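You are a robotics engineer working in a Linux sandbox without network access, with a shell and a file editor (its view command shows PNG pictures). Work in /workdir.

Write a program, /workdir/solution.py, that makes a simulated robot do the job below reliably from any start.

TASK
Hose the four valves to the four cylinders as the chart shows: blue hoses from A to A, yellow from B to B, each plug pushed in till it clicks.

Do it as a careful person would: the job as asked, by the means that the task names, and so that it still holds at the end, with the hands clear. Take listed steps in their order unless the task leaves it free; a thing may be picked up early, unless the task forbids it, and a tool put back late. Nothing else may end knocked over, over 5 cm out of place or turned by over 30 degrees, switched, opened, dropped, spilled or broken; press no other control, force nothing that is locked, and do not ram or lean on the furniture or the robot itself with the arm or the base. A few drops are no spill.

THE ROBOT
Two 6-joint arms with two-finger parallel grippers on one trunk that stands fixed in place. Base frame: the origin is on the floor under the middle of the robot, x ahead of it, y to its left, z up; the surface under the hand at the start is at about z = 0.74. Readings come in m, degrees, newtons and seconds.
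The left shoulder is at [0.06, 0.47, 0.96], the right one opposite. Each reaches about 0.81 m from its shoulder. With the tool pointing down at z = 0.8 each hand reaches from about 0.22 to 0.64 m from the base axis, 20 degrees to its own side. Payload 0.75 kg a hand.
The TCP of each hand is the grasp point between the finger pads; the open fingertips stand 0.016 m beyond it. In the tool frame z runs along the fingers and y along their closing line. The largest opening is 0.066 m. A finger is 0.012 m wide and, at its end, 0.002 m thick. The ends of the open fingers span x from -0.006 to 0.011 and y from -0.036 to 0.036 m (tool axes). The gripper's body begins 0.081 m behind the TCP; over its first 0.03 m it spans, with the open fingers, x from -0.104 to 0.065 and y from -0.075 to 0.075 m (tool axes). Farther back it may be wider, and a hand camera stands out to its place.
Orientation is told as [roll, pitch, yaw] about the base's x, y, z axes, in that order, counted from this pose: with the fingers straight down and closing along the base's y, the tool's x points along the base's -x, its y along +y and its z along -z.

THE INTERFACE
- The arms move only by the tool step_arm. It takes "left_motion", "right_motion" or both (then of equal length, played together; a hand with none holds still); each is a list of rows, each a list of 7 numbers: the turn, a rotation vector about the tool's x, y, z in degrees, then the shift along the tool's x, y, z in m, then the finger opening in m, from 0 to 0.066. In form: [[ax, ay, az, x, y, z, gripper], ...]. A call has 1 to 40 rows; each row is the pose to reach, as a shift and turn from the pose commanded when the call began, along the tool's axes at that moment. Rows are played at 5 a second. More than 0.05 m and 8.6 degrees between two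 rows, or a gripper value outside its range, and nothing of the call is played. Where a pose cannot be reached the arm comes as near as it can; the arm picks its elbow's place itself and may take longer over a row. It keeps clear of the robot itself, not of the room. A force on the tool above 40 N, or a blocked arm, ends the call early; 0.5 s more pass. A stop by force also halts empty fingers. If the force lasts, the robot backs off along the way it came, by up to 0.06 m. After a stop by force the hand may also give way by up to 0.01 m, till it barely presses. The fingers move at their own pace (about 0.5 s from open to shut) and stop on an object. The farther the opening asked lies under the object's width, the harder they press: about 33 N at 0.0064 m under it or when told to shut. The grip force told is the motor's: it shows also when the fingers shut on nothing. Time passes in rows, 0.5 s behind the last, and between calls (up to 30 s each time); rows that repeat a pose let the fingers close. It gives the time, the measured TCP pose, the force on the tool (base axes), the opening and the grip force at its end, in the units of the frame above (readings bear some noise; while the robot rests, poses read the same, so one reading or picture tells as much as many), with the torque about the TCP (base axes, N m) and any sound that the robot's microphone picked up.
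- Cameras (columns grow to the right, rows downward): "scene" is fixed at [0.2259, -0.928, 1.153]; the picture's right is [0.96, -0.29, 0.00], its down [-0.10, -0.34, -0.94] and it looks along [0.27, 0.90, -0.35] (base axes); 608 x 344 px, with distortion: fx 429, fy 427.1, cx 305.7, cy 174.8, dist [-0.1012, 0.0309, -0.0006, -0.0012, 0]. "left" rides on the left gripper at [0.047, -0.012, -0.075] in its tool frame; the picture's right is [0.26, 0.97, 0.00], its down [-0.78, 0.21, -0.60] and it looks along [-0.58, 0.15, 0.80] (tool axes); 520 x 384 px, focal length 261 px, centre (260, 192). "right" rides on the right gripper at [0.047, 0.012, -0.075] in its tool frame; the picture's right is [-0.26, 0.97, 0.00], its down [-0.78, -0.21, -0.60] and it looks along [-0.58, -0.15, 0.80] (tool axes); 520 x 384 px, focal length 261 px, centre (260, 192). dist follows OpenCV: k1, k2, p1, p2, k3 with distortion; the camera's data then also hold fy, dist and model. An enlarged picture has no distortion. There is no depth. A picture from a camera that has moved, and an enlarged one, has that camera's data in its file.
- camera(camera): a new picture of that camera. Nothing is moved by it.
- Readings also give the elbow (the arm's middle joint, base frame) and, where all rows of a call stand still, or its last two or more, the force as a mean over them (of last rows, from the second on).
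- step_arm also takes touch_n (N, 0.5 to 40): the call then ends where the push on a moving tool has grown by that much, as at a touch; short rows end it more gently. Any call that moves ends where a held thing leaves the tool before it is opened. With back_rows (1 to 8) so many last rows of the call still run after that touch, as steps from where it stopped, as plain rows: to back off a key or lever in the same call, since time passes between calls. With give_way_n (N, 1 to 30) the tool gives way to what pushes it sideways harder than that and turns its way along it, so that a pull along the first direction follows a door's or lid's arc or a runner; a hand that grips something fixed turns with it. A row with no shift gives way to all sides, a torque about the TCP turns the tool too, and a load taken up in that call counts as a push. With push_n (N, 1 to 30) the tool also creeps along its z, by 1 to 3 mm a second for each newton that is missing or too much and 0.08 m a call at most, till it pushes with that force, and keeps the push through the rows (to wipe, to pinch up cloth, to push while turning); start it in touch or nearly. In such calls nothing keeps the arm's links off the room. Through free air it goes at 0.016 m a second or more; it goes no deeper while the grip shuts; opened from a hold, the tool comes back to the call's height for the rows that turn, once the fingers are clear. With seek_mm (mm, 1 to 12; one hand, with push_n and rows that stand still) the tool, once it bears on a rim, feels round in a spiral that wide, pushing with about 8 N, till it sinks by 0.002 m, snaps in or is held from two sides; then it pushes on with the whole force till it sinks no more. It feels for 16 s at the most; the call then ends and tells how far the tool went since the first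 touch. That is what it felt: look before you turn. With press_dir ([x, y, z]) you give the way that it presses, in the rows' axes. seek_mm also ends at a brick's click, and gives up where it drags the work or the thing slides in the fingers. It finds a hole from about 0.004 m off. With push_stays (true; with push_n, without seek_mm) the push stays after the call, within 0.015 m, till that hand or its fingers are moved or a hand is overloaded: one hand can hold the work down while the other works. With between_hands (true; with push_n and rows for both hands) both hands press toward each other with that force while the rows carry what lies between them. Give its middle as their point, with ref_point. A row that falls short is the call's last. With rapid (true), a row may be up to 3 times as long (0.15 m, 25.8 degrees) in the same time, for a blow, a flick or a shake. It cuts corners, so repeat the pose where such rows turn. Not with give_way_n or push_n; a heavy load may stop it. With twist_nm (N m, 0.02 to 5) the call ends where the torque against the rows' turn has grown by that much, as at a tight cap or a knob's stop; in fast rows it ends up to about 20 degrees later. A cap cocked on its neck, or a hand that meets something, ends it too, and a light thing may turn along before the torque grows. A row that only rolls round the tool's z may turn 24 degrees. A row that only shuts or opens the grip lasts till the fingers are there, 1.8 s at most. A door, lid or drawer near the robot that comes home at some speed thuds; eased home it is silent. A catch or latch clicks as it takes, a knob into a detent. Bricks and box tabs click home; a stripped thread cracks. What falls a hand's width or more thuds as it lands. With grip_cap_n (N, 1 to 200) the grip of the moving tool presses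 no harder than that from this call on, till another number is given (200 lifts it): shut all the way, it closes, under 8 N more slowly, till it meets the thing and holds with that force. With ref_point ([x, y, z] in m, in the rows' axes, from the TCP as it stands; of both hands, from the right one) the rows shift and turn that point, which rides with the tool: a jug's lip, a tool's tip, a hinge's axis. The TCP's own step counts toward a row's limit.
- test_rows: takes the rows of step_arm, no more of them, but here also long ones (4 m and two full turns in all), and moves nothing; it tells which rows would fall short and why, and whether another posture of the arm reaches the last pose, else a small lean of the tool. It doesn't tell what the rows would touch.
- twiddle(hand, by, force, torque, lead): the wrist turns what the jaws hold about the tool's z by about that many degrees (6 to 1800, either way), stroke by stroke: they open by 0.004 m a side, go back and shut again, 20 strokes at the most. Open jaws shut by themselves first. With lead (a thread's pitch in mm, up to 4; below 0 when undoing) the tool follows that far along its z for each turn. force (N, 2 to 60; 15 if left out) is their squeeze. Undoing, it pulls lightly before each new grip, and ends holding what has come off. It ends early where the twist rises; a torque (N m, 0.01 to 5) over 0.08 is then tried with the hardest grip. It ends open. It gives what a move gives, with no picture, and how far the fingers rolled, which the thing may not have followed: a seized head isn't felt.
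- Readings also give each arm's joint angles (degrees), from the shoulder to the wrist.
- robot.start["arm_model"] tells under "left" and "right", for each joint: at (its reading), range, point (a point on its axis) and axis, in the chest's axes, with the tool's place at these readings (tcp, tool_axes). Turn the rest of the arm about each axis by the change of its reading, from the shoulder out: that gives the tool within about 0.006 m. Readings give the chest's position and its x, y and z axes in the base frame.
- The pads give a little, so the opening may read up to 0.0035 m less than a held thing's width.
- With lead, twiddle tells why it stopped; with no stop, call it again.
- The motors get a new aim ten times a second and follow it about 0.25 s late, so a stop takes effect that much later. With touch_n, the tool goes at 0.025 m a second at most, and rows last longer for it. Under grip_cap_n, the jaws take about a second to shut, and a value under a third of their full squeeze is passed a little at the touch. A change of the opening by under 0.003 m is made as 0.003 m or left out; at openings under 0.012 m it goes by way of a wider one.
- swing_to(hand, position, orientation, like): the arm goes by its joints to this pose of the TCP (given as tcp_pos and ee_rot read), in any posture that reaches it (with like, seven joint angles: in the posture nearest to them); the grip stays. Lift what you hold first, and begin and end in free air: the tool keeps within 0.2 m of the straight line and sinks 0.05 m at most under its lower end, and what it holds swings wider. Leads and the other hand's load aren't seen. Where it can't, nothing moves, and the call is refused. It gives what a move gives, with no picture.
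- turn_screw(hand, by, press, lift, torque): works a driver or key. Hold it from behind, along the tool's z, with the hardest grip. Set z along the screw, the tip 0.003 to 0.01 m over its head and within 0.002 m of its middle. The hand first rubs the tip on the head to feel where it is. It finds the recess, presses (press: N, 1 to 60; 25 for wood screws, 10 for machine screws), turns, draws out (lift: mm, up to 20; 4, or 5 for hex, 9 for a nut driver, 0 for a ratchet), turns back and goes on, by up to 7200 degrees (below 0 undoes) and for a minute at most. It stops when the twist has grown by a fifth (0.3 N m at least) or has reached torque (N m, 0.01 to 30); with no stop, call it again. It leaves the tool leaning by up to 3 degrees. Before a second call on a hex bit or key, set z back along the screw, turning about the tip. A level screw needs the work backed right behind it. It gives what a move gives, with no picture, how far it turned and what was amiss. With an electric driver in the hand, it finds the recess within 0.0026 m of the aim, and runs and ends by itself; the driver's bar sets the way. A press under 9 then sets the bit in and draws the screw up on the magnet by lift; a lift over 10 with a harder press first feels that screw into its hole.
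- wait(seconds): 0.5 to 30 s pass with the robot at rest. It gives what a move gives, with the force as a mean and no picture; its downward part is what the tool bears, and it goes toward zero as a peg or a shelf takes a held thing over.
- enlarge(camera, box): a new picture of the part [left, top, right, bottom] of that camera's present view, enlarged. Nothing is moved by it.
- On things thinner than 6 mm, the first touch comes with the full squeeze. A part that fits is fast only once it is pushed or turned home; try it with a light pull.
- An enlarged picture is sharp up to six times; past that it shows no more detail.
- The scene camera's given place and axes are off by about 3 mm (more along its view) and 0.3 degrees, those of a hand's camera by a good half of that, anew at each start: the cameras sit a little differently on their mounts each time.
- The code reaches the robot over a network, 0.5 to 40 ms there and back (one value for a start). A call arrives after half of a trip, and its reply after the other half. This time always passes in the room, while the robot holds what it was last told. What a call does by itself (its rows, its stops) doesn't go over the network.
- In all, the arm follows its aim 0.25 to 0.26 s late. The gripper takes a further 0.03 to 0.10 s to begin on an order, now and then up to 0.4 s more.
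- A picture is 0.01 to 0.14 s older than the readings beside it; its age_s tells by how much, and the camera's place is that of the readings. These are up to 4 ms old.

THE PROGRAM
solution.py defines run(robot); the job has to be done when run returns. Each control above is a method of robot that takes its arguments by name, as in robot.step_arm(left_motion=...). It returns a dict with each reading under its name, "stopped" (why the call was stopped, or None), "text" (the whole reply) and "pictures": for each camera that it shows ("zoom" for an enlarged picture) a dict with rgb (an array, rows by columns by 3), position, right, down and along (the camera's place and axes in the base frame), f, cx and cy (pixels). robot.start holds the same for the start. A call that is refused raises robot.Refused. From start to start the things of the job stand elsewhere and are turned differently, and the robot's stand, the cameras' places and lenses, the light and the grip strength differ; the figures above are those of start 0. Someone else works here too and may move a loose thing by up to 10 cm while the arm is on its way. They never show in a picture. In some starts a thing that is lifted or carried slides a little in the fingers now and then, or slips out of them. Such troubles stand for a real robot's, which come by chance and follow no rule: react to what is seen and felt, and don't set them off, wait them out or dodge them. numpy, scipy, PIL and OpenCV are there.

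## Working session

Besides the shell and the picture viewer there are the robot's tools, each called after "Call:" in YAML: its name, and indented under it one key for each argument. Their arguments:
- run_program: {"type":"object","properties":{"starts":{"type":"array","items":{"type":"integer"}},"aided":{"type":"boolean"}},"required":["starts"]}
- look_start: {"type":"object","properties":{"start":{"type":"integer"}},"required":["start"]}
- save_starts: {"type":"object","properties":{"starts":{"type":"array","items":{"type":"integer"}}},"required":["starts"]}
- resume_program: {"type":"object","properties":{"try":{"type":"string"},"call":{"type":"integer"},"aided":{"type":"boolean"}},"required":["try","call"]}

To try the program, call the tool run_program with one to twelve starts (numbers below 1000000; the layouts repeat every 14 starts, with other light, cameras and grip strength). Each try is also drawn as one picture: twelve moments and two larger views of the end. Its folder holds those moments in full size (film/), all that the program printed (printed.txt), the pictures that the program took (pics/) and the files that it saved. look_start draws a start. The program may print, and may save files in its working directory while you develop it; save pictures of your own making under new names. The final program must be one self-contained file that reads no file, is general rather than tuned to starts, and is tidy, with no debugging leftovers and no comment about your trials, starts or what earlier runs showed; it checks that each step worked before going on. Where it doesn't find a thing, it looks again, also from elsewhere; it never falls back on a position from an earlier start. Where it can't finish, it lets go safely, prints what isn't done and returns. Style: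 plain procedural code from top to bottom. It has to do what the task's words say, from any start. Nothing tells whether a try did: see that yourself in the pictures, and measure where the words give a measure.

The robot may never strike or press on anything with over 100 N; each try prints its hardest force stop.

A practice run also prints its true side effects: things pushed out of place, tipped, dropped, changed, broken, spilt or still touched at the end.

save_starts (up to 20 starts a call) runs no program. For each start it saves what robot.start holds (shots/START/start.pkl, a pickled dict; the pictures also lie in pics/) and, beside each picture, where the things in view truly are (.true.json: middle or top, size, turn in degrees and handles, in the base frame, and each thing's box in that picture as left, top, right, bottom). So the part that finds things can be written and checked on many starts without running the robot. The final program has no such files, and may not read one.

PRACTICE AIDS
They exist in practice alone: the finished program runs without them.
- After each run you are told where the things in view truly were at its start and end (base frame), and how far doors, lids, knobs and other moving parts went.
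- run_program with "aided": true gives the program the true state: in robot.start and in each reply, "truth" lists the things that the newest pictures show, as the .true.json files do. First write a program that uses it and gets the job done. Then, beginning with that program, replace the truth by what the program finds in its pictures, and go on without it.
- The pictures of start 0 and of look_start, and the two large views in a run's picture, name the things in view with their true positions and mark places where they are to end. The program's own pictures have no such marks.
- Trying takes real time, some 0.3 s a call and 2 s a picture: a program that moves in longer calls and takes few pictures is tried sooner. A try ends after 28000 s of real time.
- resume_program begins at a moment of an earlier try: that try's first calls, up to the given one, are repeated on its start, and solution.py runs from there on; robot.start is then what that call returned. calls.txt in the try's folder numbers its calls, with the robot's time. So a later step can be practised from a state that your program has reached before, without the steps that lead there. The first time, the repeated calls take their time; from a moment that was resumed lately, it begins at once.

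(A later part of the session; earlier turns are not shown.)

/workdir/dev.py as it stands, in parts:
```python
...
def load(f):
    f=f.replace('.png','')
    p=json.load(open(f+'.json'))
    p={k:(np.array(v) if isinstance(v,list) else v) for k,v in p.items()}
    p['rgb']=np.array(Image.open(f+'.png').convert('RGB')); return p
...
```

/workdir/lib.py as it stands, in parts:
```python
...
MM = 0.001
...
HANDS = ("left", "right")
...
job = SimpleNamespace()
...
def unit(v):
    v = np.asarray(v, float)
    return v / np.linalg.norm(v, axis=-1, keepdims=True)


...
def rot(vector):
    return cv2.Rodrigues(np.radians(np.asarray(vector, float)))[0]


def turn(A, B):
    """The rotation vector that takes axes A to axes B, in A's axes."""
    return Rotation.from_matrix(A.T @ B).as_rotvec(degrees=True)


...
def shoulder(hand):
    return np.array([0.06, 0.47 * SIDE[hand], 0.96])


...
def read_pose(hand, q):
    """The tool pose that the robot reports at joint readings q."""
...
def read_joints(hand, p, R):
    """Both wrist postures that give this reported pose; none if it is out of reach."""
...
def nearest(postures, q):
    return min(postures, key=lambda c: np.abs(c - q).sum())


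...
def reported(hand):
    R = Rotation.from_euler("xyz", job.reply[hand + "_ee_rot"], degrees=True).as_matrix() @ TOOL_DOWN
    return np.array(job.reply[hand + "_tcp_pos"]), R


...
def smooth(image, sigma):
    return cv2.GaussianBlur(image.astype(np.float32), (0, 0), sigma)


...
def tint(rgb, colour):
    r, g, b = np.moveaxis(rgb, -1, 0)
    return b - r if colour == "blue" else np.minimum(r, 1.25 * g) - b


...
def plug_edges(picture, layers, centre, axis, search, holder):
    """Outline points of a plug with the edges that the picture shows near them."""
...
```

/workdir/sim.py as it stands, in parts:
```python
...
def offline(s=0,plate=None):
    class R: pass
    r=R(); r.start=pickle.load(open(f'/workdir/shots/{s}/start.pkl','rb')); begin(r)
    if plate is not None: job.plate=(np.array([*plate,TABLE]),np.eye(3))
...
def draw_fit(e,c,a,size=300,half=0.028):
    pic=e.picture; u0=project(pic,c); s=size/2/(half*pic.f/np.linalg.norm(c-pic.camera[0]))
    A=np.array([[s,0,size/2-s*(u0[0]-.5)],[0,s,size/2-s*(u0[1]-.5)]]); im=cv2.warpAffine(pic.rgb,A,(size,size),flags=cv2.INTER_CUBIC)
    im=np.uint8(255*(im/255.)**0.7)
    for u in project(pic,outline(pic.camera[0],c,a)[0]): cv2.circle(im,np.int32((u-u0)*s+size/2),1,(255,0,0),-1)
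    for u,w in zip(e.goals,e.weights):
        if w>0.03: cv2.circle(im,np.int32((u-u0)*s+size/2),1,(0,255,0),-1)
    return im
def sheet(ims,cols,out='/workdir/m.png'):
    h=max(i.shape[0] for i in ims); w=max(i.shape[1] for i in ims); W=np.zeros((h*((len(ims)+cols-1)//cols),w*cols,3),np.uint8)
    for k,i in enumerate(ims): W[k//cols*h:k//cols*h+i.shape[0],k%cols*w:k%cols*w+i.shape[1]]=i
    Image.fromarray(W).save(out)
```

View /workdir/start0/pics/000_scene.png

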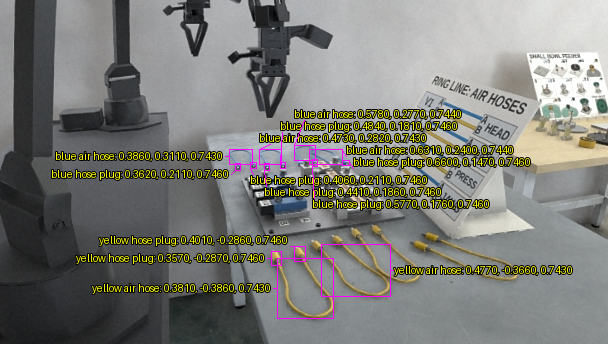

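```bash
cd /workdir && cat tail.py; ls runs; ls runs/014_start13 runs/015_start1; python3 - <<'E'
import pickle,numpy as np
np.set_printoptions(precision=2,suppress=True,linewidth=200)
for s in (1,11):
    D=pickle.load(open(f'runs/015_start{s}/id.pkl','rb'))
    print(len(D))
    for tag,hand,cmd,q,raw,f in D:
        if tag[1]=='arr' or s==1: print(tag,hand,np.array(cmd),np.array(q)-cmd,f)
E
```

```text
def jac(h,q):
    p,R=read_pose(h,q); J=[]
    for d in np.eye(6)*1e-3:
        p1,R1=read_pose(h,q+d); J.append(np.r_[(p1-p)/np.radians(1e-3),R@turn(R,R1)/1e-3])
    return np.array(J).T
def run(robot):
    begin(robot); out=[]
    rec=lambda tag: out.extend((tag,h,job.arm[h].command.copy(),joints(h),np.delete(job.reply[h+'_joint angles'],2),job.reply[h+'_force']) for h in HANDS)
    travel({h:[parked(h)] for h in HANDS})
    G=[((0.42,0.25,0.90),-UP,30,48),((0.62,0.22,0.86),-UP,10,48),((0.7,0.3,0.9),-UP,-25,48),((0.33,0.2,1.2),None,-15,40),((0.35,0.25,0.85),None,-55,48),((0.6,0.25,0.85),None,-60,48),((0.45,0.2,0.95),-UP,0,10)]
    for i,(p,ax,sw,th) in enumerate(G):
        qs={}
        for h in HANDS:
            P=np.array(p)*[1,SIDE[h],1]; u=level(heading(h,P)+sw*SIDE[h])
            qs[h]=reach(h,P,slanted(-UP,u,th) if ax is not None else slanted(u,-UP,th),EASY)
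        travel({h:[qs[h]] for h in HANDS}); rec((i,'arr'))
        d=np.array([1,-1,1,1,-1,1])
        for k,s in enumerate((2.5,-2.5,-0.1,-0.1,-0.2,-0.5,3.4,0.1,0.2)):
            play({h:list(np.linspace(job.arm[h].command,job.arm[h].command+s*d,3)[1:]) for h in HANDS}); rec((i,s))
    travel({h:[parked(h)] for h in HANDS})
    pickle.dump(out,open('id.pkl','wb'))
    h='right'; K=np.array([43,265,227,78,37,10.4])
    for P,sw in ((np.array([0.6,-0.5,0.745]),0),(np.array([0.55,-0.52,0.745]),30)):
        R=slanted(-UP,level(heading(h,P)+sw),48); job.arm[h].opening=0
        travel({h:[reach(h,P+0.15*UP,R,EASY),reach(h,P+0.04*UP,R,EASY)]}); glide(h,P-0.005*UP,R)
        q0=job.arm[h].command.copy(); p0,R0=pose(h); tip=R0@[0.0,0,0.016]
        for F in (5,10,15,20,25,30):
            f=-F*UP; dq=np.degrees(jac(h,joints(h)).T@np.r_[f,np.cross(tip,f)]/K)
            play({h:list(np.linspace(job.arm[h].command,q0+dq,4)[1:])}); p,R=pose(h)
            print(F,dq.round(1),((p+R@[0,0,.016]-p0-tip)*1000).round(1),(R0@turn(R0,R)).round(1),job.reply[h+'_force'],job.reply[h+'_moment'])
            if job.reply['stopped']: break
        travel({h:[reach(h,P+0.15*UP,R0,EASY)]})
002_start0
003_start0
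004_start0
005_start0
006_start0
006_start1
006_start3
007_start0
008_start0
009_start3
009_start5
010_start10
010_start12
010_start6
011_start1
012_start1
013_start5
014_start13
015_start1
015_start11
runs/014_start13:
calls.txt
film
film.png
log_001.pkl
log_002.pkl
log_003.pkl
log_004.pkl
log_005.pkl
log_006.pkl
log_007.pkl
log_008.pkl
log_009.pkl
log_010.pkl
log_011.pkl
log_012.pkl
log_013.pkl
log_014.pkl
log_015.pkl
log_016.pkl
log_017.pkl
log_018.pkl
pics
printed.txt
solution.py
state.pkl

runs/015_start1:
calls.txt
film
film.png
id.pkl
pics
printed.txt
solution.py
140
(0, 'arr') left [ 45.63   5.95 129.06 -81.54  31.14 113.15] [-0.29 -0.51 -0.38  0.27 -0.35 -0.23] [0.1, -1.1, 4.9]
(0, 'arr') right [ 45.63   5.95 129.06 -81.54  31.14 113.15] [-0.13 -0.4  -0.42  0.82 -0.04 -0.55] [1.5, -0.2, 3.7]
(0, 2.5) left [ 48.13   3.45 131.56 -79.04  28.64 115.65] [-0.42  0.44 -0.21 -0.71 -0.28  0.66] [7.0, -5.2, -4.0]
(0, 2.5) right [ 48.13   3.45 131.56 -79.04  28.64 115.65] [-0.06  0.55 -0.31 -0.15  0.08  0.23] [6.8, 5.0, -3.2]
(0, -2.5) left [ 45.63   5.95 129.06 -81.54  31.14 113.15] [-0.06 -0.69  0.66  0.28 -0.79  0.33] [-5.4, 6.4, 0.7]
(0, -2.5) right [ 45.63   5.95 129.06 -81.54  31.14 113.15] [ 0.46 -0.52  0.37  1.35 -0.41 -0.09] [-5.9, -4.3, 0.6]
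(0, -0.1) left [ 45.53   6.05 128.96 -81.64  31.24 113.05] [ 0.08 -0.7   0.58  0.18 -0.55  0.3 ] [-6.0, 5.2, -0.2]
(0, -0.1) right [ 45.53   6.05 128.96 -81.64  31.24 113.05] [ 0.31 -0.44  0.26  1.2  -0.44 -0.44] [-6.0, -5.1, 1.7]
(0, -0.1) left [ 45.43   6.15 128.86 -81.74  31.34 112.95] [ 0.06 -0.58  0.38  0.39 -0.7  -0.14] [-5.6, 4.6, 0.2]
(0, -0.1) right [ 45.43   6.15 128.86 -81.74  31.34 112.95] [ 0.1  -0.43  0.28  1.25 -0.58 -0.48] [-5.7, -4.0, 0.7]
(0, -0.2) left [ 45.23   6.35 128.66 -81.94  31.54 112.75] [ 0.21 -0.57  0.36  0.47 -0.34 -0.22] [-6.9, 5.3, 0.3]
(0, -0.2) right [ 45.23   6.35 128.66 -81.94  31.54 112.75] [ 0.17 -0.51  0.27  1.37 -0.55 -0.76] [-5.2, -3.8, 1.2]
(0, -0.5) left [ 44.73   6.85 128.16 -82.44  32.04 112.25] [ 0.33 -0.46  0.49 -0.05 -0.38  0.69] [-6.9, 4.8, 1.1]
(0, -0.5) right [ 44.73   6.85 128.16 -82.44  32.04 112.25] [ 0.3  -0.45  0.42  0.49 -0.57  0.38] [-6.0, -4.7, 0.3]
(0, 3.4) left [ 48.13   3.45 131.56 -79.04  28.64 115.65] [-0.43  0.57 -0.63  0.49 -0.07 -0.72] [7.6, -4.9, -3.5]
(0, 3.4) right [ 48.13   3.45 131.56 -79.04  28.64 115.65] [-0.11  0.47 -0.29  0.35 -0.14 -0.03] [6.0, 4.9, -4.3]
(0, 0.1) left [ 48.23   3.35 131.66 -78.94  28.54 115.75] [-0.28  0.68 -0.54 -0.01  0.03 -0.06] [6.2, -5.1, -2.2]
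(0, 0.1) right [ 48.23   3.35 131.66 -78.94  28.54 115.75] [-0.1   0.55 -0.39  0.63 -0.08 -0.23] [6.4, 4.6, -5.0]
(0, 0.2) left [ 48.43   3.15 131.86 -78.74  28.34 115.95] [-0.23  0.57 -0.47  0.35 -0.02 -0.27] [5.9, -6.8, -2.3]
(0, 0.2) right [ 48.43   3.15 131.86 -78.74  28.34 115.95] [-0.24  0.52 -0.29  0.15 -0.21  0.05] [5.2, 5.5, -2.6]
(1, 'arr') left [ 27.22  34.39  89.48 -54.07  11.61  62.35] [ 0.18 -0.22  0.49  1.37 -0.01 -0.79] [-10.2, 5.2, 3.8]
(1, 'arr') right [ 27.22  34.39  89.48 -54.07  11.61  62.35] [ 0.3  -0.37  0.45  2.77  0.64 -1.84] [-9.1, -4.9, 3.4]
(1, 2.5) left [ 29.72  31.89  91.98 -51.57   9.11  64.85] [-0.15  1.28 -0.69  2.79  0.34 -2.4 ] [11.1, -6.4, -6.4]
(1, 2.5) right [ 29.72  31.89  91.98 -51.57   9.11  64.85] [ 0.03  1.21 -0.2   0.95  0.09 -0.61] [10.3, 5.4, -4.7]
(1, -2.5) left [ 27.22  34.39  89.48 -54.07  11.61  62.35] [ 0.19 -0.29  0.47  1.74  0.   -1.03] [-8.9, 6.0, 3.8]
(1, -2.5) right [ 27.22  34.39  89.48 -54.07  11.61  62.35] [ 0.16 -0.2   0.37  3.   -0.03 -2.22] [-7.0, -5.4, 4.7]
(1, -0.1) left [ 27.12  34.49  89.38 -54.17  11.71  62.25] [ 0.33 -0.33  0.52  1.54  0.01 -0.86] [-9.3, 6.1, 3.7]
(1, -0.1) right [ 27.12  34.49  89.38 -54.17  11.71  62.25] [ 0.25 -0.25  0.45  2.13 -0.02 -1.43] [-6.4, -3.9, 4.4]
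(1, -0.1) left [ 27.02  34.59  89.28 -54.27  11.81  62.15] [ 0.32 -0.17  0.3   2.12 -0.12 -1.58] [-7.4, 4.3, 4.1]
(1, -0.1) right [ 27.02  34.59  89.28 -54.27  11.81  62.15] [ 0.32 -0.11  0.4   2.15 -0.06 -1.51] [-8.0, -4.0, 2.7]
(1, -0.2) left [ 26.82  34.79  89.08 -54.47  12.01  61.95] [ 0.47 -0.24  0.47  1.16 -0.1  -0.45] [-8.3, 4.8, 4.9]
(1, -0.2) right [ 26.82  34.79  89.08 -54.47  12.01  61.95] [ 0.34 -0.19  0.5   2.2  -0.21 -1.54] [-7.9, -4.0, 2.8]
(1, -0.5) left [ 26.32  35.29  88.58 -54.97  12.51  61.45] [ 0.4  -0.18  0.29  0.73  0.21 -0.29] [-8.3, 6.1, 4.8]
(1, -0.5) right [ 26.32  35.29  88.58 -54.97  12.51  61.45] [ 0.37 -0.06  0.4   2.02 -0.12 -1.07] [-7.4, -5.0, 3.7]
(1, 3.4) left [ 29.72  31.89  91.98 -51.57   9.11  64.85] [-0.06  1.41 -0.84  2.38  0.5  -1.93] [10.1, -6.6, -6.3]
(1, 3.4) right [ 29.72  31.89  91.98 -51.57   9.11  64.85] [ 0.06  1.44 -0.43  1.12  0.24 -0.74] [10.4, 6.5, -5.6]
(1, 0.1) left [ 29.82  31.79  92.08 -51.47   9.01  64.95] [-0.11  1.39 -0.79  4.19  0.52 -3.71] [8.4, -6.4, -6.5]
(1, 0.1) right [ 29.82  31.79  92.08 -51.47   9.01  64.95] [-0.    1.35 -0.33  1.44  0.07 -0.96] [7.9, 6.9, -7.1]
(1, 0.2) left [ 30.02  31.59  92.28 -51.27   8.81  65.15] [-0.32  1.38 -0.62  2.82  0.26 -2.58] [10.5, -6.3, -5.8]
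(1, 0.2) right [ 30.02  31.59  92.28 -51.27   8.81  65.15] [-0.19  1.44 -0.44  1.92 -0.03 -1.51] [7.4, 5.7, -7.2]
(2, 'arr') left [  8.09  41.92  66.31  43.57  34.15 -60.58] [ 0.02  0.01  0.5   1.04  0.38 -0.46] [-15.5, 1.3, 2.1]
(2, 'arr') right [  8.09  41.92  66.31  43.57  34.15 -60.58] [ 0.15  0.09  0.92  1.45 -0.09 -0.71] [-13.8, -0.8, 2.6]
(2, 2.5) left [ 10.59  39.42  68.81  46.07  31.65 -58.08] [-0.33  1.82 -0.64  0.97  0.96 -0.93] [17.9, -1.3, -3.2]
(2, 2.5) right [ 10.59  39.42  68.81  46.07  31.65 -58.08] [-0.03  1.84 -0.28  0.45  0.55 -0.04] [15.6, 1.9, -3.7]
(2, -2.5) left [  8.09  41.92  66.31  43.57  34.15 -60.58] [0.13 0.19 0.28 0.68 0.48 0.65] [-15.3, 0.5, -0.3]
(2, -2.5) right [  8.09  41.92  66.31  43.57  34.15 -60.58] [0.16 0.08 0.68 0.78 0.29 0.4 ] [-13.1, -0.6, 1.7]
(2, -0.1) left [  7.99  42.02  66.21  43.47  34.25 -60.68] [0.21 0.13 0.29 0.75 0.43 0.25] [-9.2, 0.8, 2.2]
(2, -0.1) right [  7.99  42.02  66.21  43.47  34.25 -60.68] [0.24 0.19 0.57 1.01 0.3  0.18] [-13.2, -1.3, 1.6]
(2, -0.1) left [  7.89  42.12  66.11  43.37  34.35 -60.78] [0.33 0.18 0.14 0.29 0.55 0.34] [-16.5, 1.8, 0.8]
(2, -0.1) right [  7.89  42.12  66.11  43.37  34.35 -60.78] [0.33 0.21 0.57 1.15 0.23 0.05] [-11.6, -0.1, 1.8]
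(2, -0.2) left [  7.69  42.32  65.91  43.17  34.55 -60.98] [0.32 0.13 0.26 0.48 0.42 0.46] [-14.5, 0.5, 1.3]
(2, -0.2) right [  7.69  42.32  65.91  43.17  34.55 -60.98] [ 0.29  0.24  0.51  1.2   0.53 -0.04] [-13.9, 0.2, 0.5]
(2, -0.5) left [  7.19  42.82  65.41  42.67  35.05 -61.48] [0.35 0.17 0.34 0.59 0.32 0.44] [-15.5, 1.5, 0.1]
(2, -0.5) right [  7.19  42.82  65.41  42.67  35.05 -61.48] [ 0.31  0.1   0.97  1.51 -0.12 -0.42] [-13.8, -0.1, 1.2]
(2, 3.4) left [ 10.59  39.42  68.81  46.07  31.65 -58.08] [-0.03  1.7  -0.37  0.76  0.52 -0.81] [17.3, -3.0, -2.4]
(2, 3.4) right [ 10.59  39.42  68.81  46.07  31.65 -58.08] [ 0.03  1.83 -0.41  0.33  0.53 -0.23] [15.5, 2.8, -2.9]
(2, 0.1) left [ 10.69  39.32  68.91  46.17  31.55 -57.98] [-0.13  1.74 -0.25  0.98  0.39 -0.87] [15.6, -1.6, -3.6]
(2, 0.1) right [ 10.69  39.32  68.91  46.17  31.55 -57.98] [-0.05  1.82 -0.31  0.26  0.43  0.13] [16.8, 1.9, -2.9]
(2, 0.2) left [ 10.89  39.12  69.11  46.37  31.35 -57.78] [-0.31  1.71 -0.39  0.69  0.49 -0.18] [13.6, -1.8, -4.0]
(2, 0.2) right [ 10.89  39.12  69.11  46.37  31.35 -57.78] [-0.25  2.   -0.5   1.16  0.71 -0.29] [16.3, 2.6, -2.8]
(3, 'arr') left [ 35.39 -22.47  98.26  22.16  57.29 151.33] [-0.74 -0.26  0.43  0.61 -0.04 -0.83] [4.3, -0.9, 1.5]
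(3, 'arr') right [ 35.39 -22.47  98.26  22.16  57.29 151.33] [-1.02  0.08  0.1   1.17  0.11 -1.12] [6.8, 1.5, 5.2]
(3, 2.5) left [ 37.89 -24.97 100.76  24.66  54.79 153.83] [-0.82 -0.04 -0.01  0.43  0.41 -0.77] [7.3, -2.5, 6.5]
(3, 2.5) right [ 37.89 -24.97 100.76  24.66  54.79 153.83] [-0.63  0.11 -0.02  0.14  0.25 -0.54] [6.3, 2.2, 5.4]
(3, -2.5) left [ 35.39 -22.47  98.26  22.16  57.29 151.33] [-0.24 -0.74  1.09  0.63  0.02 -0.34] [-5.9, 3.3, -6.8]
(3, -2.5) right [ 35.39 -22.47  98.26  22.16  57.29 151.33] [-0.84 -0.54  0.93  1.01  0.05 -0.87] [-4.2, -3.7, -7.1]
(3, -0.1) left [ 35.29 -22.37  98.16  22.06  57.39 151.23] [-0.13 -0.74  1.09  0.73 -0.08 -0.24] [-5.6, 2.5, -7.1]
(3, -0.1) right [ 35.29 -22.37  98.16  22.06  57.39 151.23] [-0.78 -0.59  0.92  0.94  0.04 -0.74] [-3.9, -4.2, -6.1]
(3, -0.1) left [ 35.19 -22.27  98.06  21.96  57.49 151.13] [-0.27 -0.77  1.18  0.93 -0.19 -0.36] [-5.9, 1.0, -6.5]
(3, -0.1) right [ 35.19 -22.27  98.06  21.96  57.49 151.13] [-0.67 -0.67  1.    1.03 -0.07 -0.64] [-4.2, -1.8, -5.4]
(3, -0.2) left [ 34.99 -22.07  97.86  21.76  57.69 150.93] [-0.17 -0.8   1.18  0.92 -0.24 -0.6 ] [-5.6, 1.9, -6.6]
(3, -0.2) right [ 34.99 -22.07  97.86  21.76  57.69 150.93] [-0.49 -0.59  0.95  0.77  0.05 -0.47] [-5.6, -2.1, -6.1]
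(3, -0.5) left [ 34.49 -21.57  97.36  21.26  58.19 150.43] [-0.03 -0.69  1.03  0.61  0.05 -0.17] [-6.3, 2.1, -7.5]
(3, -0.5) right [ 34.49 -21.57  97.36  21.26  58.19 150.43] [-0.54 -0.63  1.04  1.32  0.08 -0.69] [-5.1, -1.9, -5.8]
(3, 3.4) left [ 37.89 -24.97 100.76  24.66  54.79 153.83] [-0.71 -0.12  0.27  0.38  0.08 -0.93] [6.5, -3.1, 5.7]
(3, 3.4) right [ 37.89 -24.97 100.76  24.66  54.79 153.83] [-1.09  0.18  0.03  0.81  0.33 -1.29] [5.9, 1.3, 5.4]
(3, 0.1) left [ 37.99 -25.07 100.86  24.76  54.69 153.93] [-0.55 -0.1   0.34  0.27  0.07 -0.67] [6.2, -1.9, 3.8]
(3, 0.1) right [ 37.99 -25.07 100.86  24.76  54.69 153.93] [-0.88  0.25 -0.    0.64  0.3  -0.72] [5.4, 2.7, 4.7]
(3, 0.2) left [ 38.19 -25.27 101.06  24.96  54.49 154.13] [-0.65 -0.2   0.35  0.32 -0.03 -0.62] [6.7, -2.5, 5.0]
(3, 0.2) right [ 38.19 -25.27 101.06  24.96  54.49 154.13] [-0.66  0.1   0.07  0.4   0.19 -0.49] [6.6, 2.4, 5.0]
(4, 'arr') left [ 16.32  12.48 129.4   64.01  45.76  53.88] [ 0.47 -0.34 -0.36  0.75  0.36 -0.58] [0.7, -0.6, 4.5]
(4, 'arr') right [ 16.32  12.48 129.4   64.01  45.76  53.88] [ 0.22 -0.19  0.02  1.15  0.48 -0.64] [2.1, 2.0, 3.6]
(4, 2.5) left [ 18.82   9.98 131.9   66.51  43.26  56.38] [-0.22  0.86 -0.59  0.44  0.57 -0.62] [8.7, -1.9, -4.1]
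(4, 2.5) right [ 18.82   9.98 131.9   66.51  43.26  56.38] [-0.23  0.83 -0.27  0.66  0.51 -0.84] [6.8, 0.5, -5.1]
(4, -2.5) left [ 16.32  12.48 129.4   64.01  45.76  53.88] [ 0.52 -0.43  0.36  0.52  0.08  0.44] [-7.9, 1.3, 1.9]
(4, -2.5) right [ 16.32  12.48 129.4   64.01  45.76  53.88] [ 0.7  -0.4   0.55  0.82 -0.11 -0.  ] [-6.4, -0.3, 2.4]
(4, -0.1) left [ 16.22  12.58 129.3   63.91  45.86  53.78] [ 0.6  -0.46  0.37  0.54  0.06  0.52] [-7.9, 1.3, 2.2]
(4, -0.1) right [ 16.22  12.58 129.3   63.91  45.86  53.78] [ 0.74 -0.38  0.58  0.85 -0.11  0.07] [-6.4, -0.6, 2.3]
(4, -0.1) left [ 16.12  12.68 129.2   63.81  45.96  53.68] [ 0.57 -0.41  0.47  0.71 -0.03  0.15] [-5.4, 0.0, 3.2]
(4, -0.1) right [ 16.12  12.68 129.2   63.81  45.96  53.68] [ 0.53 -0.31  0.56  0.85 -0.09  0.14] [-6.1, -0.9, 2.9]
(4, -0.2) left [ 15.92  12.88 129.    63.61  46.16  53.48] [ 0.29 -0.26  0.53  0.91  0.25 -0.78] [-6.2, 2.3, 1.9]
(4, -0.2) right [ 15.92  12.88 129.    63.61  46.16  53.48] [ 0.54 -0.3   0.65  1.08  0.09 -0.48] [-6.1, -0.2, 1.7]
(4, -0.5) left [ 15.42  13.38 128.5   63.11  46.66  52.98] [ 0.47 -0.37  0.64  0.94  0.05 -0.35] [-7.0, 0.8, 2.9]
(4, -0.5) right [ 15.42  13.38 128.5   63.11  46.66  52.98] [ 0.66 -0.19  0.45  0.93  0.06 -0.35] [-6.6, -0.3, 1.6]
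(4, 3.4) left [ 18.82   9.98 131.9   66.51  43.26  56.38] [-0.52  0.86 -0.74  0.02  0.91 -0.6 ] [8.2, -1.0, -4.4]
(4, 3.4) right [ 18.82   9.98 131.9   66.51  43.26  56.38] [-0.41  0.88 -0.37  0.58  0.75 -0.95] [7.2, 1.8, -4.2]
(4, 0.1) left [ 18.92   9.88 132.    66.61  43.16  56.48] [-0.38  0.91 -0.85 -0.    0.9  -0.53] [7.2, -1.4, -4.4]
(4, 0.1) right [ 18.92   9.88 132.    66.61  43.16  56.48] [-0.26  0.95 -0.38  0.83  0.51 -0.94] [7.2, 0.8, -4.7]
(4, 0.2) left [ 19.12   9.68 132.2   66.81  42.96  56.68] [-0.41  0.97 -0.64  0.41  0.8  -0.71] [9.2, -1.9, -4.4]
(4, 0.2) right [ 19.12   9.68 132.2   66.81  42.96  56.68] [-0.16  0.9  -0.42  0.7   0.58 -0.91] [7.8, 0.4, -3.7]
(5, 'arr') left [ 9.53 44.67 68.69 47.32 59.86 84.57] [ 0.22  0.14  0.07  0.66  0.56 -0.27] [-12.4, 2.1, 0.7]
(5, 'arr') right [ 9.53 44.67 68.69 47.32 59.86 84.57] [ 0.25  0.2   0.64  0.91  0.18 -0.63] [-11.1, -2.5, 1.3]
(5, 2.5) left [12.03 42.17 71.19 49.82 57.36 87.07] [-0.04  1.66 -0.83  0.17  0.66 -0.11] [16.6, -3.5, -4.3]
(5, 2.5) right [12.03 42.17 71.19 49.82 57.36 87.07] [ 0.03  1.78 -0.27  0.5   0.23 -0.3 ] [14.0, 1.9, -4.2]
(5, -2.5) left [ 9.53 44.67 68.69 47.32 59.86 84.57] [ 0.16 -0.09  0.42  0.71  0.3   0.25] [-14.3, 2.0, 0.9]
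(5, -2.5) right [ 9.53 44.67 68.69 47.32 59.86 84.57] [0.2  0.32 0.25 0.8  0.21 0.29] [-12.2, -1.9, 1.4]
(5, -0.1) left [ 9.43 44.77 68.59 47.22 59.96 84.47] [0.28 0.09 0.24 0.68 0.32 0.27] [-15.0, 2.2, 1.9]
(5, -0.1) right [ 9.43 44.77 68.59 47.22 59.96 84.47] [0.32 0.26 0.22 0.75 0.22 0.24] [-4.2, -0.2, 2.6]
(5, -0.1) left [ 9.33 44.87 68.49 47.12 60.06 84.37] [0.36 0.15 0.19 0.77 0.36 0.21] [-14.3, 2.1, 2.0]
(5, -0.1) right [ 9.33 44.87 68.49 47.12 60.06 84.37] [0.42 0.12 0.4  0.86 0.09 0.31] [-11.2, -1.1, 1.7]
(5, -0.2) left [ 9.13 45.07 68.29 46.92 60.26 84.17] [ 0.31  0.07  0.48  1.06  0.15 -0.02] [-14.0, 1.5, 1.6]
(5, -0.2) right [ 9.13 45.07 68.29 46.92 60.26 84.17] [ 0.39  0.07  0.56  0.87 -0.03  0.14] [-10.1, 0.0, 2.8]
(5, -0.5) left [ 8.63 45.57 67.79 46.42 60.76 83.67] [ 0.45 -0.14  0.6   0.59 -0.05  0.43] [-14.8, 0.3, 1.8]
(5, -0.5) right [ 8.63 45.57 67.79 46.42 60.76 83.67] [ 0.34 -0.    0.85  1.19 -0.09 -0.4 ] [-11.3, -1.3, 2.1]
(5, 3.4) left [12.03 42.17 71.19 49.82 57.36 87.07] [ 0.05  1.73 -0.87 -0.06  0.74 -0.  ] [16.6, -2.7, -3.1]
(5, 3.4) right [12.03 42.17 71.19 49.82 57.36 87.07] [ 0.    1.49  0.01  0.37  0.26 -0.69] [14.2, 2.5, -3.0]
(5, 0.1) left [12.13 42.07 71.29 49.92 57.26 87.17] [-0.04  1.65 -0.5   0.36  0.27 -0.07] [17.0, -2.4, -3.4]
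(5, 0.1) right [12.13 42.07 71.29 49.92 57.26 87.17] [-0.1   1.53 -0.01  0.64  0.32 -0.65] [13.9, 2.7, -4.2]
(5, 0.2) left [12.33 41.87 71.49 50.12 57.06 87.37] [-0.28  1.74 -0.71  0.23  0.48 -0.25] [11.5, -1.9, -4.8]
(5, 0.2) right [12.33 41.87 71.49 50.12 57.06 87.37] [-0.22  1.75 -0.26  0.43  0.47 -0.54] [12.3, 1.3, -4.4]
(6, 'arr') left [34.7  17.12 86.84  0.   64.17  0.  ] [-0.4   1.24 -0.69  0.38  0.41  0.13] [6.4, -4.3, -1.1]
(6, 'arr') right [34.7  17.12 86.84  0.   64.17  0.  ] [-0.44  1.08 -0.34  0.81  0.22  0.  ] [9.7, 7.3, -0.3]
(6, 2.5) left [37.2  14.62 89.34  2.5  61.67  2.5 ] [-0.48  1.08 -0.37  0.48  0.12 -0.68] [12.1, -6.7, 0.3]
(6, 2.5) right [37.2  14.62 89.34  2.5  61.67  2.5 ] [-0.28  1.02 -0.18  0.23 -0.02 -0.48] [10.5, 6.3, 0.8]
(6, -2.5) left [34.7  17.12 86.84  0.   64.17  0.  ] [ 0.2  -0.44  0.79  0.44 -0.28  0.29] [-10.3, 5.6, -2.8]
(6, -2.5) right [34.7  17.12 86.84  0.   64.17  0.  ] [-0.04 -0.28  0.57  0.9  -0.04  0.05] [-7.9, -4.8, -2.6]
(6, -0.1) left [34.6  17.22 86.74 -0.1  64.27 -0.1 ] [ 0.14 -0.46  0.74  0.51 -0.32  0.05] [-7.6, 4.6, -1.1]
(6, -0.1) right [34.6  17.22 86.74 -0.1  64.27 -0.1 ] [ 0.03 -0.27  0.54  0.98 -0.   -0.26] [-9.0, -5.2, -2.2]
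(6, -0.1) left [34.5  17.32 86.64 -0.2  64.37 -0.2 ] [ 0.23 -0.24  0.37  0.42  0.23  0.13] [-10.0, 5.2, -2.1]
(6, -0.1) right [34.5  17.32 86.64 -0.2  64.37 -0.2 ] [ 0.06 -0.2   0.34  1.1   0.14 -0.23] [-9.2, -5.2, -1.8]
(6, -0.2) left [34.3  17.52 86.44 -0.4  64.57 -0.4 ] [ 0.1  -0.34  0.52  0.6  -0.11 -0.09] [-8.9, 4.9, -2.0]
(6, -0.2) right [34.3  17.52 86.44 -0.4  64.57 -0.4 ] [ 0.12 -0.22  0.44  0.92  0.15 -0.2 ] [-8.7, -4.7, -2.5]
(6, -0.5) left [33.8  18.02 85.94 -0.9  65.07 -0.9 ] [ 0.21 -0.46  0.79  0.65 -0.37  0.13] [-10.2, 5.0, -1.1]
(6, -0.5) right [33.8  18.02 85.94 -0.9  65.07 -0.9 ] [ 0.2  -0.21  0.45  0.37  0.11 -0.06] [-8.7, -5.7, -1.8]
(6, 3.4) left [37.2  14.62 89.34  2.5  61.67  2.5 ] [-0.29  1.16 -0.78  0.05  0.56 -0.56] [10.4, -7.4, 0.6]
(6, 3.4) right [37.2  14.62 89.34  2.5  61.67  2.5 ] [-0.25  1.07 -0.48  0.28  0.55 -0.63] [9.1, 6.6, 1.3]
(6, 0.1) left [37.3  14.52 89.44  2.6  61.57  2.6 ] [-0.37  0.89 -0.42  0.48  0.23 -0.43] [10.2, -8.7, 0.5]
(6, 0.1) right [37.3  14.52 89.44  2.6  61.57  2.6 ] [-0.36  1.14 -0.42  0.39  0.28 -0.37] [10.4, 6.9, 0.4]
(6, 0.2) left [37.5  14.32 89.64  2.8  61.37  2.8 ] [-0.52  1.04 -0.53  0.41  0.28 -0.75] [8.6, -4.3, -0.9]
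(6, 0.2) right [37.5  14.32 89.64  2.8  61.37  2.8 ] [-0.37  0.91 -0.17  0.33  0.24 -0.37] [10.6, 6.1, 0.5]
140
(0, 'arr') left [ 45.63   5.95 129.06 -81.54  31.14 113.15] [-0.27 -0.37 -0.57  0.57  0.18 -0.5 ] [1.1, -0.7, 5.3]
(0, 'arr') right [ 45.63   5.95 129.06 -81.54  31.14 113.15] [-0.02 -0.68 -0.4   0.73 -0.09 -0.34] [1.4, 1.1, 4.6]
(1, 'arr') left [ 27.22  34.39  89.48 -54.07  11.61  62.35] [ 0.13 -0.24  0.12  2.79  0.64 -2.27] [-7.7, 4.6, 3.4]
(1, 'arr') right [ 27.22  34.39  89.48 -54.07  11.61  62.35] [ 0.11 -0.61  0.97  0.46 -0.12  0.46] [-10.3, -4.7, 4.5]
(2, 'arr') left [  8.09  41.92  66.31  43.57  34.15 -60.58] [0.25 0.04 0.22 0.14 0.11 0.28] [-13.5, 1.0, 1.9]
(2, 'arr') right [  8.09  41.92  66.31  43.57  34.15 -60.58] [0.1  0.03 0.52 0.48 0.35 0.3 ] [-16.2, -1.4, 0.7]
(3, 'arr') left [ 35.39 -22.47  98.26  22.16  57.29 151.33] [-0.31  0.04 -0.05 -0.08 -0.06 -0.51] [7.0, -3.5, 5.5]
(3, 'arr') right [ 35.39 -22.47  98.26  22.16  57.29 151.33] [-0.6  -0.11  0.3   0.75 -0.22 -0.76] [6.4, 4.9, 5.6]
(4, 'arr') left [ 16.32  12.48 129.4   64.01  45.76  53.88] [ 0.62 -0.42 -0.64  0.04  0.02  0.37] [0.9, -1.9, 5.4]
(4, 'arr') right [ 16.32  12.48 129.4   64.01  45.76  53.88] [ 0.51 -0.41 -0.38  0.55  0.14  0.01] [1.5, 1.2, 5.0]
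(5, 'arr') left [ 9.53 44.67 68.69 47.32 59.86 84.57] [ 0.08  0.03 -0.01  0.37  0.56 -0.34] [-11.0, 2.4, 0.8]
(5, 'arr') right [ 9.53 44.67 68.69 47.32 59.86 84.57] [ 0.15 -0.03  0.64  0.96  0.15 -0.72] [-15.4, -2.1, 1.4]
(6, 'arr') left [34.7  17.12 86.84  0.   64.17  0.  ] [-0.14  1.03 -0.25  0.1  -0.02  0.01] [8.0, -5.5, -1.5]
(6, 'arr') right [34.7  17.12 86.84  0.   64.17  0.  ] [-0.3   1.03 -0.38  0.65 -0.1   0.3 ] [11.5, 6.8, -0.5]
```

```bash
cd /workdir && python3 - <<'E'
from sim import *
np.set_printoptions(precision=2,suppress=True,linewidth=200)
D=pickle.load(open(f'runs/015_start1/id.pkl','rb'))
for tag,hand,cmd,q,raw,f in D:
    if hand=='left' and tag[0] in (0,1,2,6):
        p0,R0=read_pose(hand,cmd); p,R=read_pose(hand,q); p2,R2=read_pose(hand,raw)
        print(tag,raw-cmd,q-raw,(p-p0)*1000,R0@turn(R0,R),'|',(p2-p)*1000,R@turn(R,R2))
E
```

```text
(0, 'arr') [-0.23 -0.45 -0.46  0.54 -0.34 -0.45] [-0.06 -0.06  0.09 -0.27 -0.01  0.23] [ 2.4  -0.97  5.17] [-0.8  -0.36  0.09] | [-0.19 -0.51 -0.28] [ 0.02  0.11 -0.01]
(0, 2.5) [-0.43  0.45 -0.26 -0.56 -0.24  0.45] [ 0.01 -0.01  0.05 -0.15 -0.04  0.21] [ 2.72  0.49 -1.29] [-0.13 -0.05  0.18] | [0.14 0.06 0.09] [0.07 0.02 0.  ]
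(0, -2.5) [-0.03 -0.65  0.64  0.24 -0.74  0.35] [-0.02 -0.04  0.02  0.03 -0.05 -0.02] [-3.2   0.43  0.17] [-0.88  0.44 -0.08] | [ 0.06 -0.1  -0.08] [ 0.05 -0.02 -0.  ]
(0, -0.1) [ 0.07 -0.65  0.54  0.34 -0.54  0.05] [ 0.01 -0.05  0.05 -0.17 -0.01  0.26] [-3.05 -0.09  1.01] [-0.73  0.24 -0.14] | [ 0.04  0.06 -0.29] [ 0.12  0.07 -0.03]
(0, -0.1) [ 0.07 -0.65  0.34  0.64 -0.64 -0.45] [-0.    0.07  0.05 -0.26 -0.06  0.32] [-2.6  -1.11  0.84] [-0.65  0.33 -0.37] | [0.02 0.11 0.54] [0.06 0.01 0.01]
(0, -0.2) [ 0.17 -0.55  0.34  0.54 -0.44 -0.35] [ 0.05 -0.02  0.02 -0.07  0.1   0.13] [-2.81 -0.95  1.21] [-0.42  0.21 -0.26] | [ 0.08 -0.05 -0.24] [ 0.01  0.07 -0.06]
(0, -0.5) [ 0.37 -0.45  0.54  0.14 -0.44  0.45] [-0.04 -0.01 -0.05 -0.19  0.06  0.25] [-3.34 -1.59  0.28] [-0.7   0.16 -0.18] | [-0.62 -0.09 -0.65] [ 0.09  0.16 -0.1 ]
(0, 3.4) [-0.43  0.55 -0.56  0.24 -0.14 -0.55] [ 0.    0.02 -0.07  0.25  0.07 -0.16] [ 3.42  0.19 -1.09] [0.2  0.18 0.24] | [-0.08 -0.09  0.03] [-0.01 -0.06 -0.11]
(0, 0.1) [-0.33  0.65 -0.56  0.24 -0.04 -0.35] [ 0.06  0.03  0.02 -0.25  0.07  0.29] [ 2.99 -0.25 -1.63] [0.17 0.06 0.25] | [-0.02  0.14 -0.05] [ 0.01  0.1  -0.02]
(0, 0.2) [-0.23  0.55 -0.46  0.64 -0.04 -0.55] [ 0.    0.02 -0.01 -0.29  0.02  0.28] [ 2.14 -0.25 -1.72] [0.08 0.23 0.28] | [-0.33  0.16 -0.26] [ 0.05  0.12 -0.  ]
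(1, 'arr') [ 0.18 -0.19  0.42  1.67  0.09 -1.15] [-0.01 -0.03  0.07 -0.3  -0.1   0.36] [-3.37 -1.07 -1.58] [-0.32  0.59  0.07] | [ 0.05  0.05 -0.17] [ 0.1   0.05 -0.01]
(1, 2.5) [-0.12  1.31 -0.58  2.57  0.29 -2.25] [-0.03 -0.02 -0.11  0.22  0.05 -0.14] [  1.22   1.03 -10.4 ] [0.25 1.13 0.4 ] | [-0.59 -0.13 -0.86] [ 0.09  0.05 -0.1 ]
(1, -2.5) [ 0.18 -0.29  0.52  1.47 -0.01 -0.75] [ 0.01  0.01 -0.05  0.27  0.01 -0.27] [-3.47 -1.37 -0.98] [-0.44  0.62  0.12] | [-0.06  0.25 -0.17] [ 0.01 -0.01  0.03]
(1, -0.1) [ 0.28 -0.29  0.52  1.57 -0.11 -0.95] [ 0.04 -0.04  0.   -0.03  0.12  0.09] [-4.16 -2.53 -0.82] [-0.4   0.59 -0.02] | [ 0.18  0.08 -0.25] [-0.02 -0.01 -0.07]
(1, -0.1) [ 0.28 -0.19  0.32  2.47 -0.11 -1.85] [ 0.04  0.02 -0.02 -0.35 -0.01  0.27] [-3.55 -3.49 -1.06] [-0.43  0.57 -0.24] | [-0.07  0.4  -0.12] [-0.05  0.08  0.06]
(1, -0.2) [ 0.38 -0.19  0.42  1.77 -0.11 -1.15] [ 0.08 -0.05  0.05 -0.62  0.01  0.7 ] [-4.43 -4.22 -1.14] [-0.48  0.53 -0.18] | [ 0.24  0.54 -0.42] [ 0.05  0.09 -0.04]
(1, -0.5) [ 0.38 -0.19  0.32  0.87  0.09 -0.45] [ 0.01  0.01 -0.03 -0.14  0.12  0.17] [-3.23 -2.9  -0.65] [-0.14  0.38 -0.04] | [-0.1  -0.2  -0.05] [-0.05  0.01 -0.09]
(1, 3.4) [-0.02  1.41 -0.88  2.27  0.59 -1.85] [-0.04  0.    0.04  0.11 -0.09 -0.08] [  1.42   0.43 -10.8 ] [0.31 1.12 0.48] | [ 0.01 -0.19  0.21] [ 0.06 -0.03  0.01]
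(1, 0.1) [-0.12  1.41 -0.88  4.77  0.59 -4.25] [ 0.01 -0.02  0.09 -0.58 -0.07  0.55] [  0.78   0.72 -11.58] [0.31 1.42 0.41] | [ 0.15 -0.07  0.1 ] [-0.01  0.06  0.02]
(1, 0.2) [-0.32  1.41 -0.68  2.77  0.29 -2.65] [-0.   -0.03  0.06  0.05 -0.03  0.07] [  1.71   2.58 -11.73] [0.38 1.2  0.42] | [ 0.23 -0.04  0.08] [ 0.1  -0.06 -0.06]
(2, 'arr') [ 0.01 -0.02  0.49  1.03  0.35 -0.42] [ 0.01  0.03  0.01  0.02  0.03 -0.04] [-2.79 -2.06 -2.87] [-0.68  0.7  -0.23] | [0.16 0.19 0.46] [-0.01 -0.04  0.05]
(2, 2.5) [-0.29  1.88 -0.61  0.83  0.95 -0.82] [-0.04 -0.06 -0.03  0.14  0.01 -0.11] [  0.15   0.49 -16.28] [-0.23  1.55 -0.59] | [-0.27 -0.17 -1.05] [ 0.09  0.11 -0.01]
(2, -2.5) [0.11 0.18 0.29 0.53 0.45 0.68] [ 0.02  0.01 -0.01  0.15  0.03 -0.04] [-2.79 -3.06 -3.97] [-1.01  1.22  0.19] | [ 0.1   0.55 -0.08] [ 0.12 -0.03  0.02]
(2, -0.1) [0.21 0.18 0.29 0.63 0.35 0.38] [ 0.01 -0.04  0.01  0.13  0.08 -0.13] [-2.9  -4.03 -3.27] [-0.85  0.97 -0.09] | [ 0.21  0.4  -0.51] [0.06 0.02 0.11]
(2, -0.1) [0.31 0.18 0.19 0.23 0.55 0.28] [ 0.02  0.01 -0.05  0.07 -0.    0.06] [-3.11 -4.89 -3.48] [-0.49  0.93 -0.37] | [-0.14  0.36 -0.37] [ 0.1   0.01 -0.04]
(2, -0.2) [0.31 0.08 0.29 0.43 0.45 0.48] [ 0.01  0.05 -0.02  0.05 -0.03 -0.03] [-3.12 -4.83 -3.29] [-0.71  0.98 -0.15] | [-0.11  0.19  0.27] [ 0.02  0.01 -0.  ]
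(2, -0.5) [0.31 0.18 0.29 0.43 0.35 0.48] [ 0.04 -0.01  0.05  0.17 -0.03 -0.04] [-3.2  -5.11 -4.01] [-0.79  1.02 -0.08] | [ 0.18  0.62 -0.02] [ 0.12 -0.02 -0.  ]
(2, 3.4) [ 0.01  1.78 -0.41  0.73  0.55 -0.82] [-0.04 -0.08  0.04  0.03 -0.03  0.01] [ -0.65  -1.61 -16.58] [-0.03  1.4  -0.58] | [-0.12 -0.46 -0.68] [ 0.04  0.05 -0.08]
(2, 0.1) [-0.09  1.78 -0.41  0.73  0.45 -0.72] [-0.04 -0.04  0.16  0.26 -0.06 -0.16] [ -0.37  -0.5  -17.46] [-0.15  1.47 -0.36] | [ 0.24 -0.3   0.33] [ 0.11 -0.04 -0.07]
(2, 0.2) [-0.29  1.78 -0.41  0.53  0.55 -0.02] [-0.02 -0.07  0.02  0.17 -0.06 -0.17] [  0.51   1.62 -16.61] [-0.34  1.68  0.09] | [-0.23 -0.11 -0.9 ] [ 0.06  0.14 -0.01]
(6, 'arr') [-0.4   1.18 -0.64  0.4   0.43  0.1 ] [-0.    0.06 -0.05 -0.02 -0.02  0.03] [ 2.69  0.74 -6.67] [0.22 1.02 0.62] | [-0.28  0.08  0.24] [-0.01  0.01 -0.03]
(6, 2.5) [-0.5   1.08 -0.44  0.5   0.23 -0.7 ] [ 0.01 -0.    0.08 -0.02 -0.11  0.02] [ 2.72  1.08 -6.79] [ 0.24  0.82 -0.07] | [0.01 0.05 0.34] [ 0.01  0.04 -0.  ]
(6, -2.5) [ 0.2  -0.42  0.76  0.4  -0.27  0.2 ] [-0.   -0.02  0.03  0.04 -0.01  0.09] [-4.01 -0.96 -0.67] [-0.37  0.33  0.19] | [ 0.16  0.04 -0.02] [ 0.05 -0.03 -0.1 ]
(6, -0.1) [ 0.1  -0.42  0.66  0.5  -0.27  0.  ] [ 0.04 -0.04  0.08  0.01 -0.05  0.05] [-3.57 -0.93 -0.25] [-0.44  0.26  0.04] | [0.4  0.15 0.13] [ 0.02 -0.01 -0.02]
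(6, -0.1) [ 0.2  -0.22  0.36  0.4   0.23  0.  ] [ 0.03 -0.02  0.02  0.02  0.    0.13] [-3.92 -1.21 -0.32] [-0.15  0.54  0.  ] | [ 0.22  0.16 -0.07] [ 0.03 -0.02 -0.11]
(6, -0.2) [ 0.1  -0.32  0.56  0.6  -0.07 -0.2 ] [-0.01 -0.02 -0.04  0.   -0.04  0.11] [-3.23 -1.06 -0.08] [-0.43  0.37 -0.04] | [-0.28  0.12 -0.43] [ 0.07  0.07 -0.12]
(6, -0.5) [ 0.2  -0.42  0.76  0.7  -0.37  0.  ] [ 0.01 -0.04  0.04 -0.05  0.    0.13] [-4.16 -1.79 -0.46] [-0.56  0.33  0.07] | [ 0.09 -0.2  -0.16] [-0.02  0.02 -0.11]
(6, 3.4) [-0.3   1.18 -0.74  0.1   0.63 -0.6 ] [ 0.01 -0.02 -0.03 -0.05 -0.07  0.04] [ 2.82  0.58 -5.49] [ 0.62  0.69 -0.27] | [-0.35  0.17 -0.41] [ 0.04  0.12 -0.02]
(6, 0.1) [-0.4   0.88 -0.44  0.5   0.23 -0.6 ] [ 0.03  0.01  0.02 -0.02  0.    0.17] [ 2.03  0.39 -5.02] [0.12 0.76 0.06] | [0.2  0.09 0.24] [-0.01 -0.05 -0.13]
(6, 0.2) [-0.5   1.08 -0.54  0.4   0.33 -0.8 ] [-0.03 -0.04  0.02  0.01 -0.04  0.05] [ 3.24  1.39 -5.69] [ 0.29  0.74 -0.12] | [-0.2  -0.13 -0.25] [ 0.05  0.04 -0.08]
```

```bash
cd /workdir && cat > t.py <<'E'
from sim import *
np.set_printoptions(precision=2,suppress=True,linewidth=200)
for s in (1,11):
    offline(s)
    D=pickle.load(open(f'runs/015_start{s}/id.pkl','rb'))
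    for h in HANDS:
        p0,R0=reported(h)
        rows=[]; 
        for tag,hand,cmd,q,raw,f in D:
            if hand==h and tag[1]!='arr':
                if tag[1]==2.5: way=1
                if tag[1]==-2.5: way=-1
                if tag[1]==3.4: way=1
                rows.append((cmd,q,way*np.array([1,-1,1,1,-1,1])))
        def feats(q):
            r=0.3*np.sin(np.radians(q[1]))+0.0595*np.cos(np.radians(q[1])); r2=0.3*np.sin(np.radians(q[1]+q[2]))
            p,R=read_pose(h,q); u=unit((p-0.2*R[:,2]-shoulder(h))*[1,1,0]); r3=0.2*R[:,2]@u
            return r,r2,r3
        def res(x):
            out=[]
            for cmd,q,w in rows:
                p,R=read_pose(h,cmd); B=rot(x[3:6]); c=nearest(read_joints(h,p0+x[:3]*MM+B@(p-p0),B@R),cmd)
                r,r2,r3=feats(q)
                J=np.array([(read_pose(h,q+d)[0][2]-read_pose(h,q)[0][2])/np.radians(1e-3) for d in 1e-3*np.eye(6)])
                sg=-J*x[6:12]
                play=x[12:18]+np.array([0,x[18]*abs(J[1]),x[19]*abs(J[2]),0,0,0])
                wt=np.array([1,1,1,.7*abs(np.sin(np.radians(q[4]))),.7,.7*abs(np.sin(np.radians(q[4])))])
                out.append((q-c-sg+play*w)*wt)
            return np.r_[np.ravel(out),x[6:]*0.01]
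        r=least_squares(res,np.zeros(20)); x=r.x
        print(s,h,'start rot',job.reply[h+'_ee_rot'],'shift',x[:3],'rot',x[3:6],'sag',x[6:12],'play',x[12:],'rms',np.sqrt((r.fun[:-14].reshape(-1,6)**2).mean(0)))
E
python3 t.py; grep -n -i "tip\|heard\|seek\|STOP" runs/014_start13/printed.txt | cut -c1-420
```

```text
1 left start rot [1.0, 0.8, -0.2] shift [ 0.45 -0.34  9.47] rot [-1.16 -0.99 -0.02] sag [-0.    2.36  1.68  4.12  2.11 -0.  ] play [ 0.27  0.11  0.82  0.12  0.19  0.29  1.17 -0.86] rms [0.13 0.17 0.16 0.12 0.14 0.13]
1 right start rot [-1.0, 0.5, 0.2] shift [-0.54 -0.34  8.43] rot [ 1.23 -0.6  -0.03] sag [ 0.    2.29  1.32  4.77  2.18 -0.  ] play [0.2  0.08 0.31 0.21 0.15 0.17 1.18 0.29] rms [0.15 0.14 0.14 0.12 0.11 0.14]
11 left start rot [0.7, 0.9, -0.2] shift [ 1.21 -1.02  9.6 ] rot [-0.95 -1.26 -0.08] sag [ 0.    2.73  1.43  3.13  1.79 -0.  ] play [0.22 0.04 0.31 0.14 0.17 0.32 1.35 0.5 ] rms [0.11 0.14 0.14 0.12 0.12 0.15]
11 right start rot [-1.0, 0.8, 0.4] shift [-0.34  0.22 10.76] rot [ 1.25 -0.85 -0.03] sag [-0.    2.32  1.19  3.05  2.27 -0.  ] play [ 0.21  0.2   0.54  0.2   0.15  0.15  0.97 -0.1 ] rms [0.11 0.13 0.16 0.11 0.12 0.13]
24:tip [-0.4  0.8 -0.4] [ 0.0006  0.003  -1.    ]
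25:STOP stopped in row 3 (left hand): it sank and bears again, or is held from two sides; the commanded pose is now the measured one
26:tip [  2.7  -5.1 -11.6] [ 0.0973 -0.1093 -0.9892] 123.8 [-3.4, 5.7, 2.3]
27:['the left tool went since the first touch: [0.0, -0.0004, -0.012]', 'heard: snap', 'stopped in row 3 (left hand): it sank and bears again, or is held from two sides; the commanded pose is now the measured one'] ['stopped', 'text', 'the left tool went since the first touch', 'heard', 'stopped in row 3 (left hand)', 'pictures']
36:tip [-1.3  0.5  2. ] [ 0.0041 -0.0018 -1.    ]
37:tip [-2.1 -0.7 -3.6] [ 0.0474  0.0633 -0.9969] 160.9 [17.9, 27.4, 1.8]
38:['the right tool went since the first touch: [-0.0018, -0.0027, -0.0037]'] ['stopped', 'text', 'the right tool went since the first touch', 'pictures']
64:tip [ 1.4 -2.4  1.8] [ 0.0036 -0.0093 -1.    ]
66:tip [ 2.5 -0.9  2.1] [ 0.0204  0.0082 -0.9998] 247.3 [2.2, 6.2, 4.5]
67:['the right tool went since the first touch: [0.0001, 0.0, -0.0003]'] ['stopped', 'text', 'the right tool went since the first touch', 'pictures']
77:tip [ 1.4 -0.3  1.3] [ 0.0077 -0.0072 -0.9999]
78:STOP stopped in row 3 (left hand): it sank and bears again, or is held from two sides; the commanded pose is now the measured one
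79:tip [ 2.3 -3.7 -5.3] [ 0.0267 -0.0189 -0.9995] 268.8 [-2.2, 5.7, 1.2]
80:['the left tool went since the first touch: [0.0006, -0.0028, -0.0067]', 'stopped in row 3 (left hand): it sank and bears again, or is held from two sides; the commanded pose is now the measured one'] ['stopped', 'text', 'the left tool went since the first touch', 'stopped in row 3 (left hand)', 'pictures']
```

```bash
cd /workdir && cat > t.py <<'E'
from sim import *
import glob
ims=[]
for f in sorted(glob.glob('runs/014_start13/log_*.pkl')):
    L=pickle.load(open(f,'rb'))
    if L['kind'] in('held',) or (L['kind']=='hang' and len(ims)<0):
        for pic in L['pictures']:
            rgb=smooth(pic.rgb,.8); layer=np.dstack([tint(rgb,L['colour']),rgb.mean(2),rgb.max(2)])
            e=plug_edges(pic,layer,L['c'],L['a'],0.5*MM,L['pose']); ims.append(draw_fit(e,L['c'],L['a'],380,0.034))
sheet(ims,4)
E
python3 t.py
```

```text
(no output)
```

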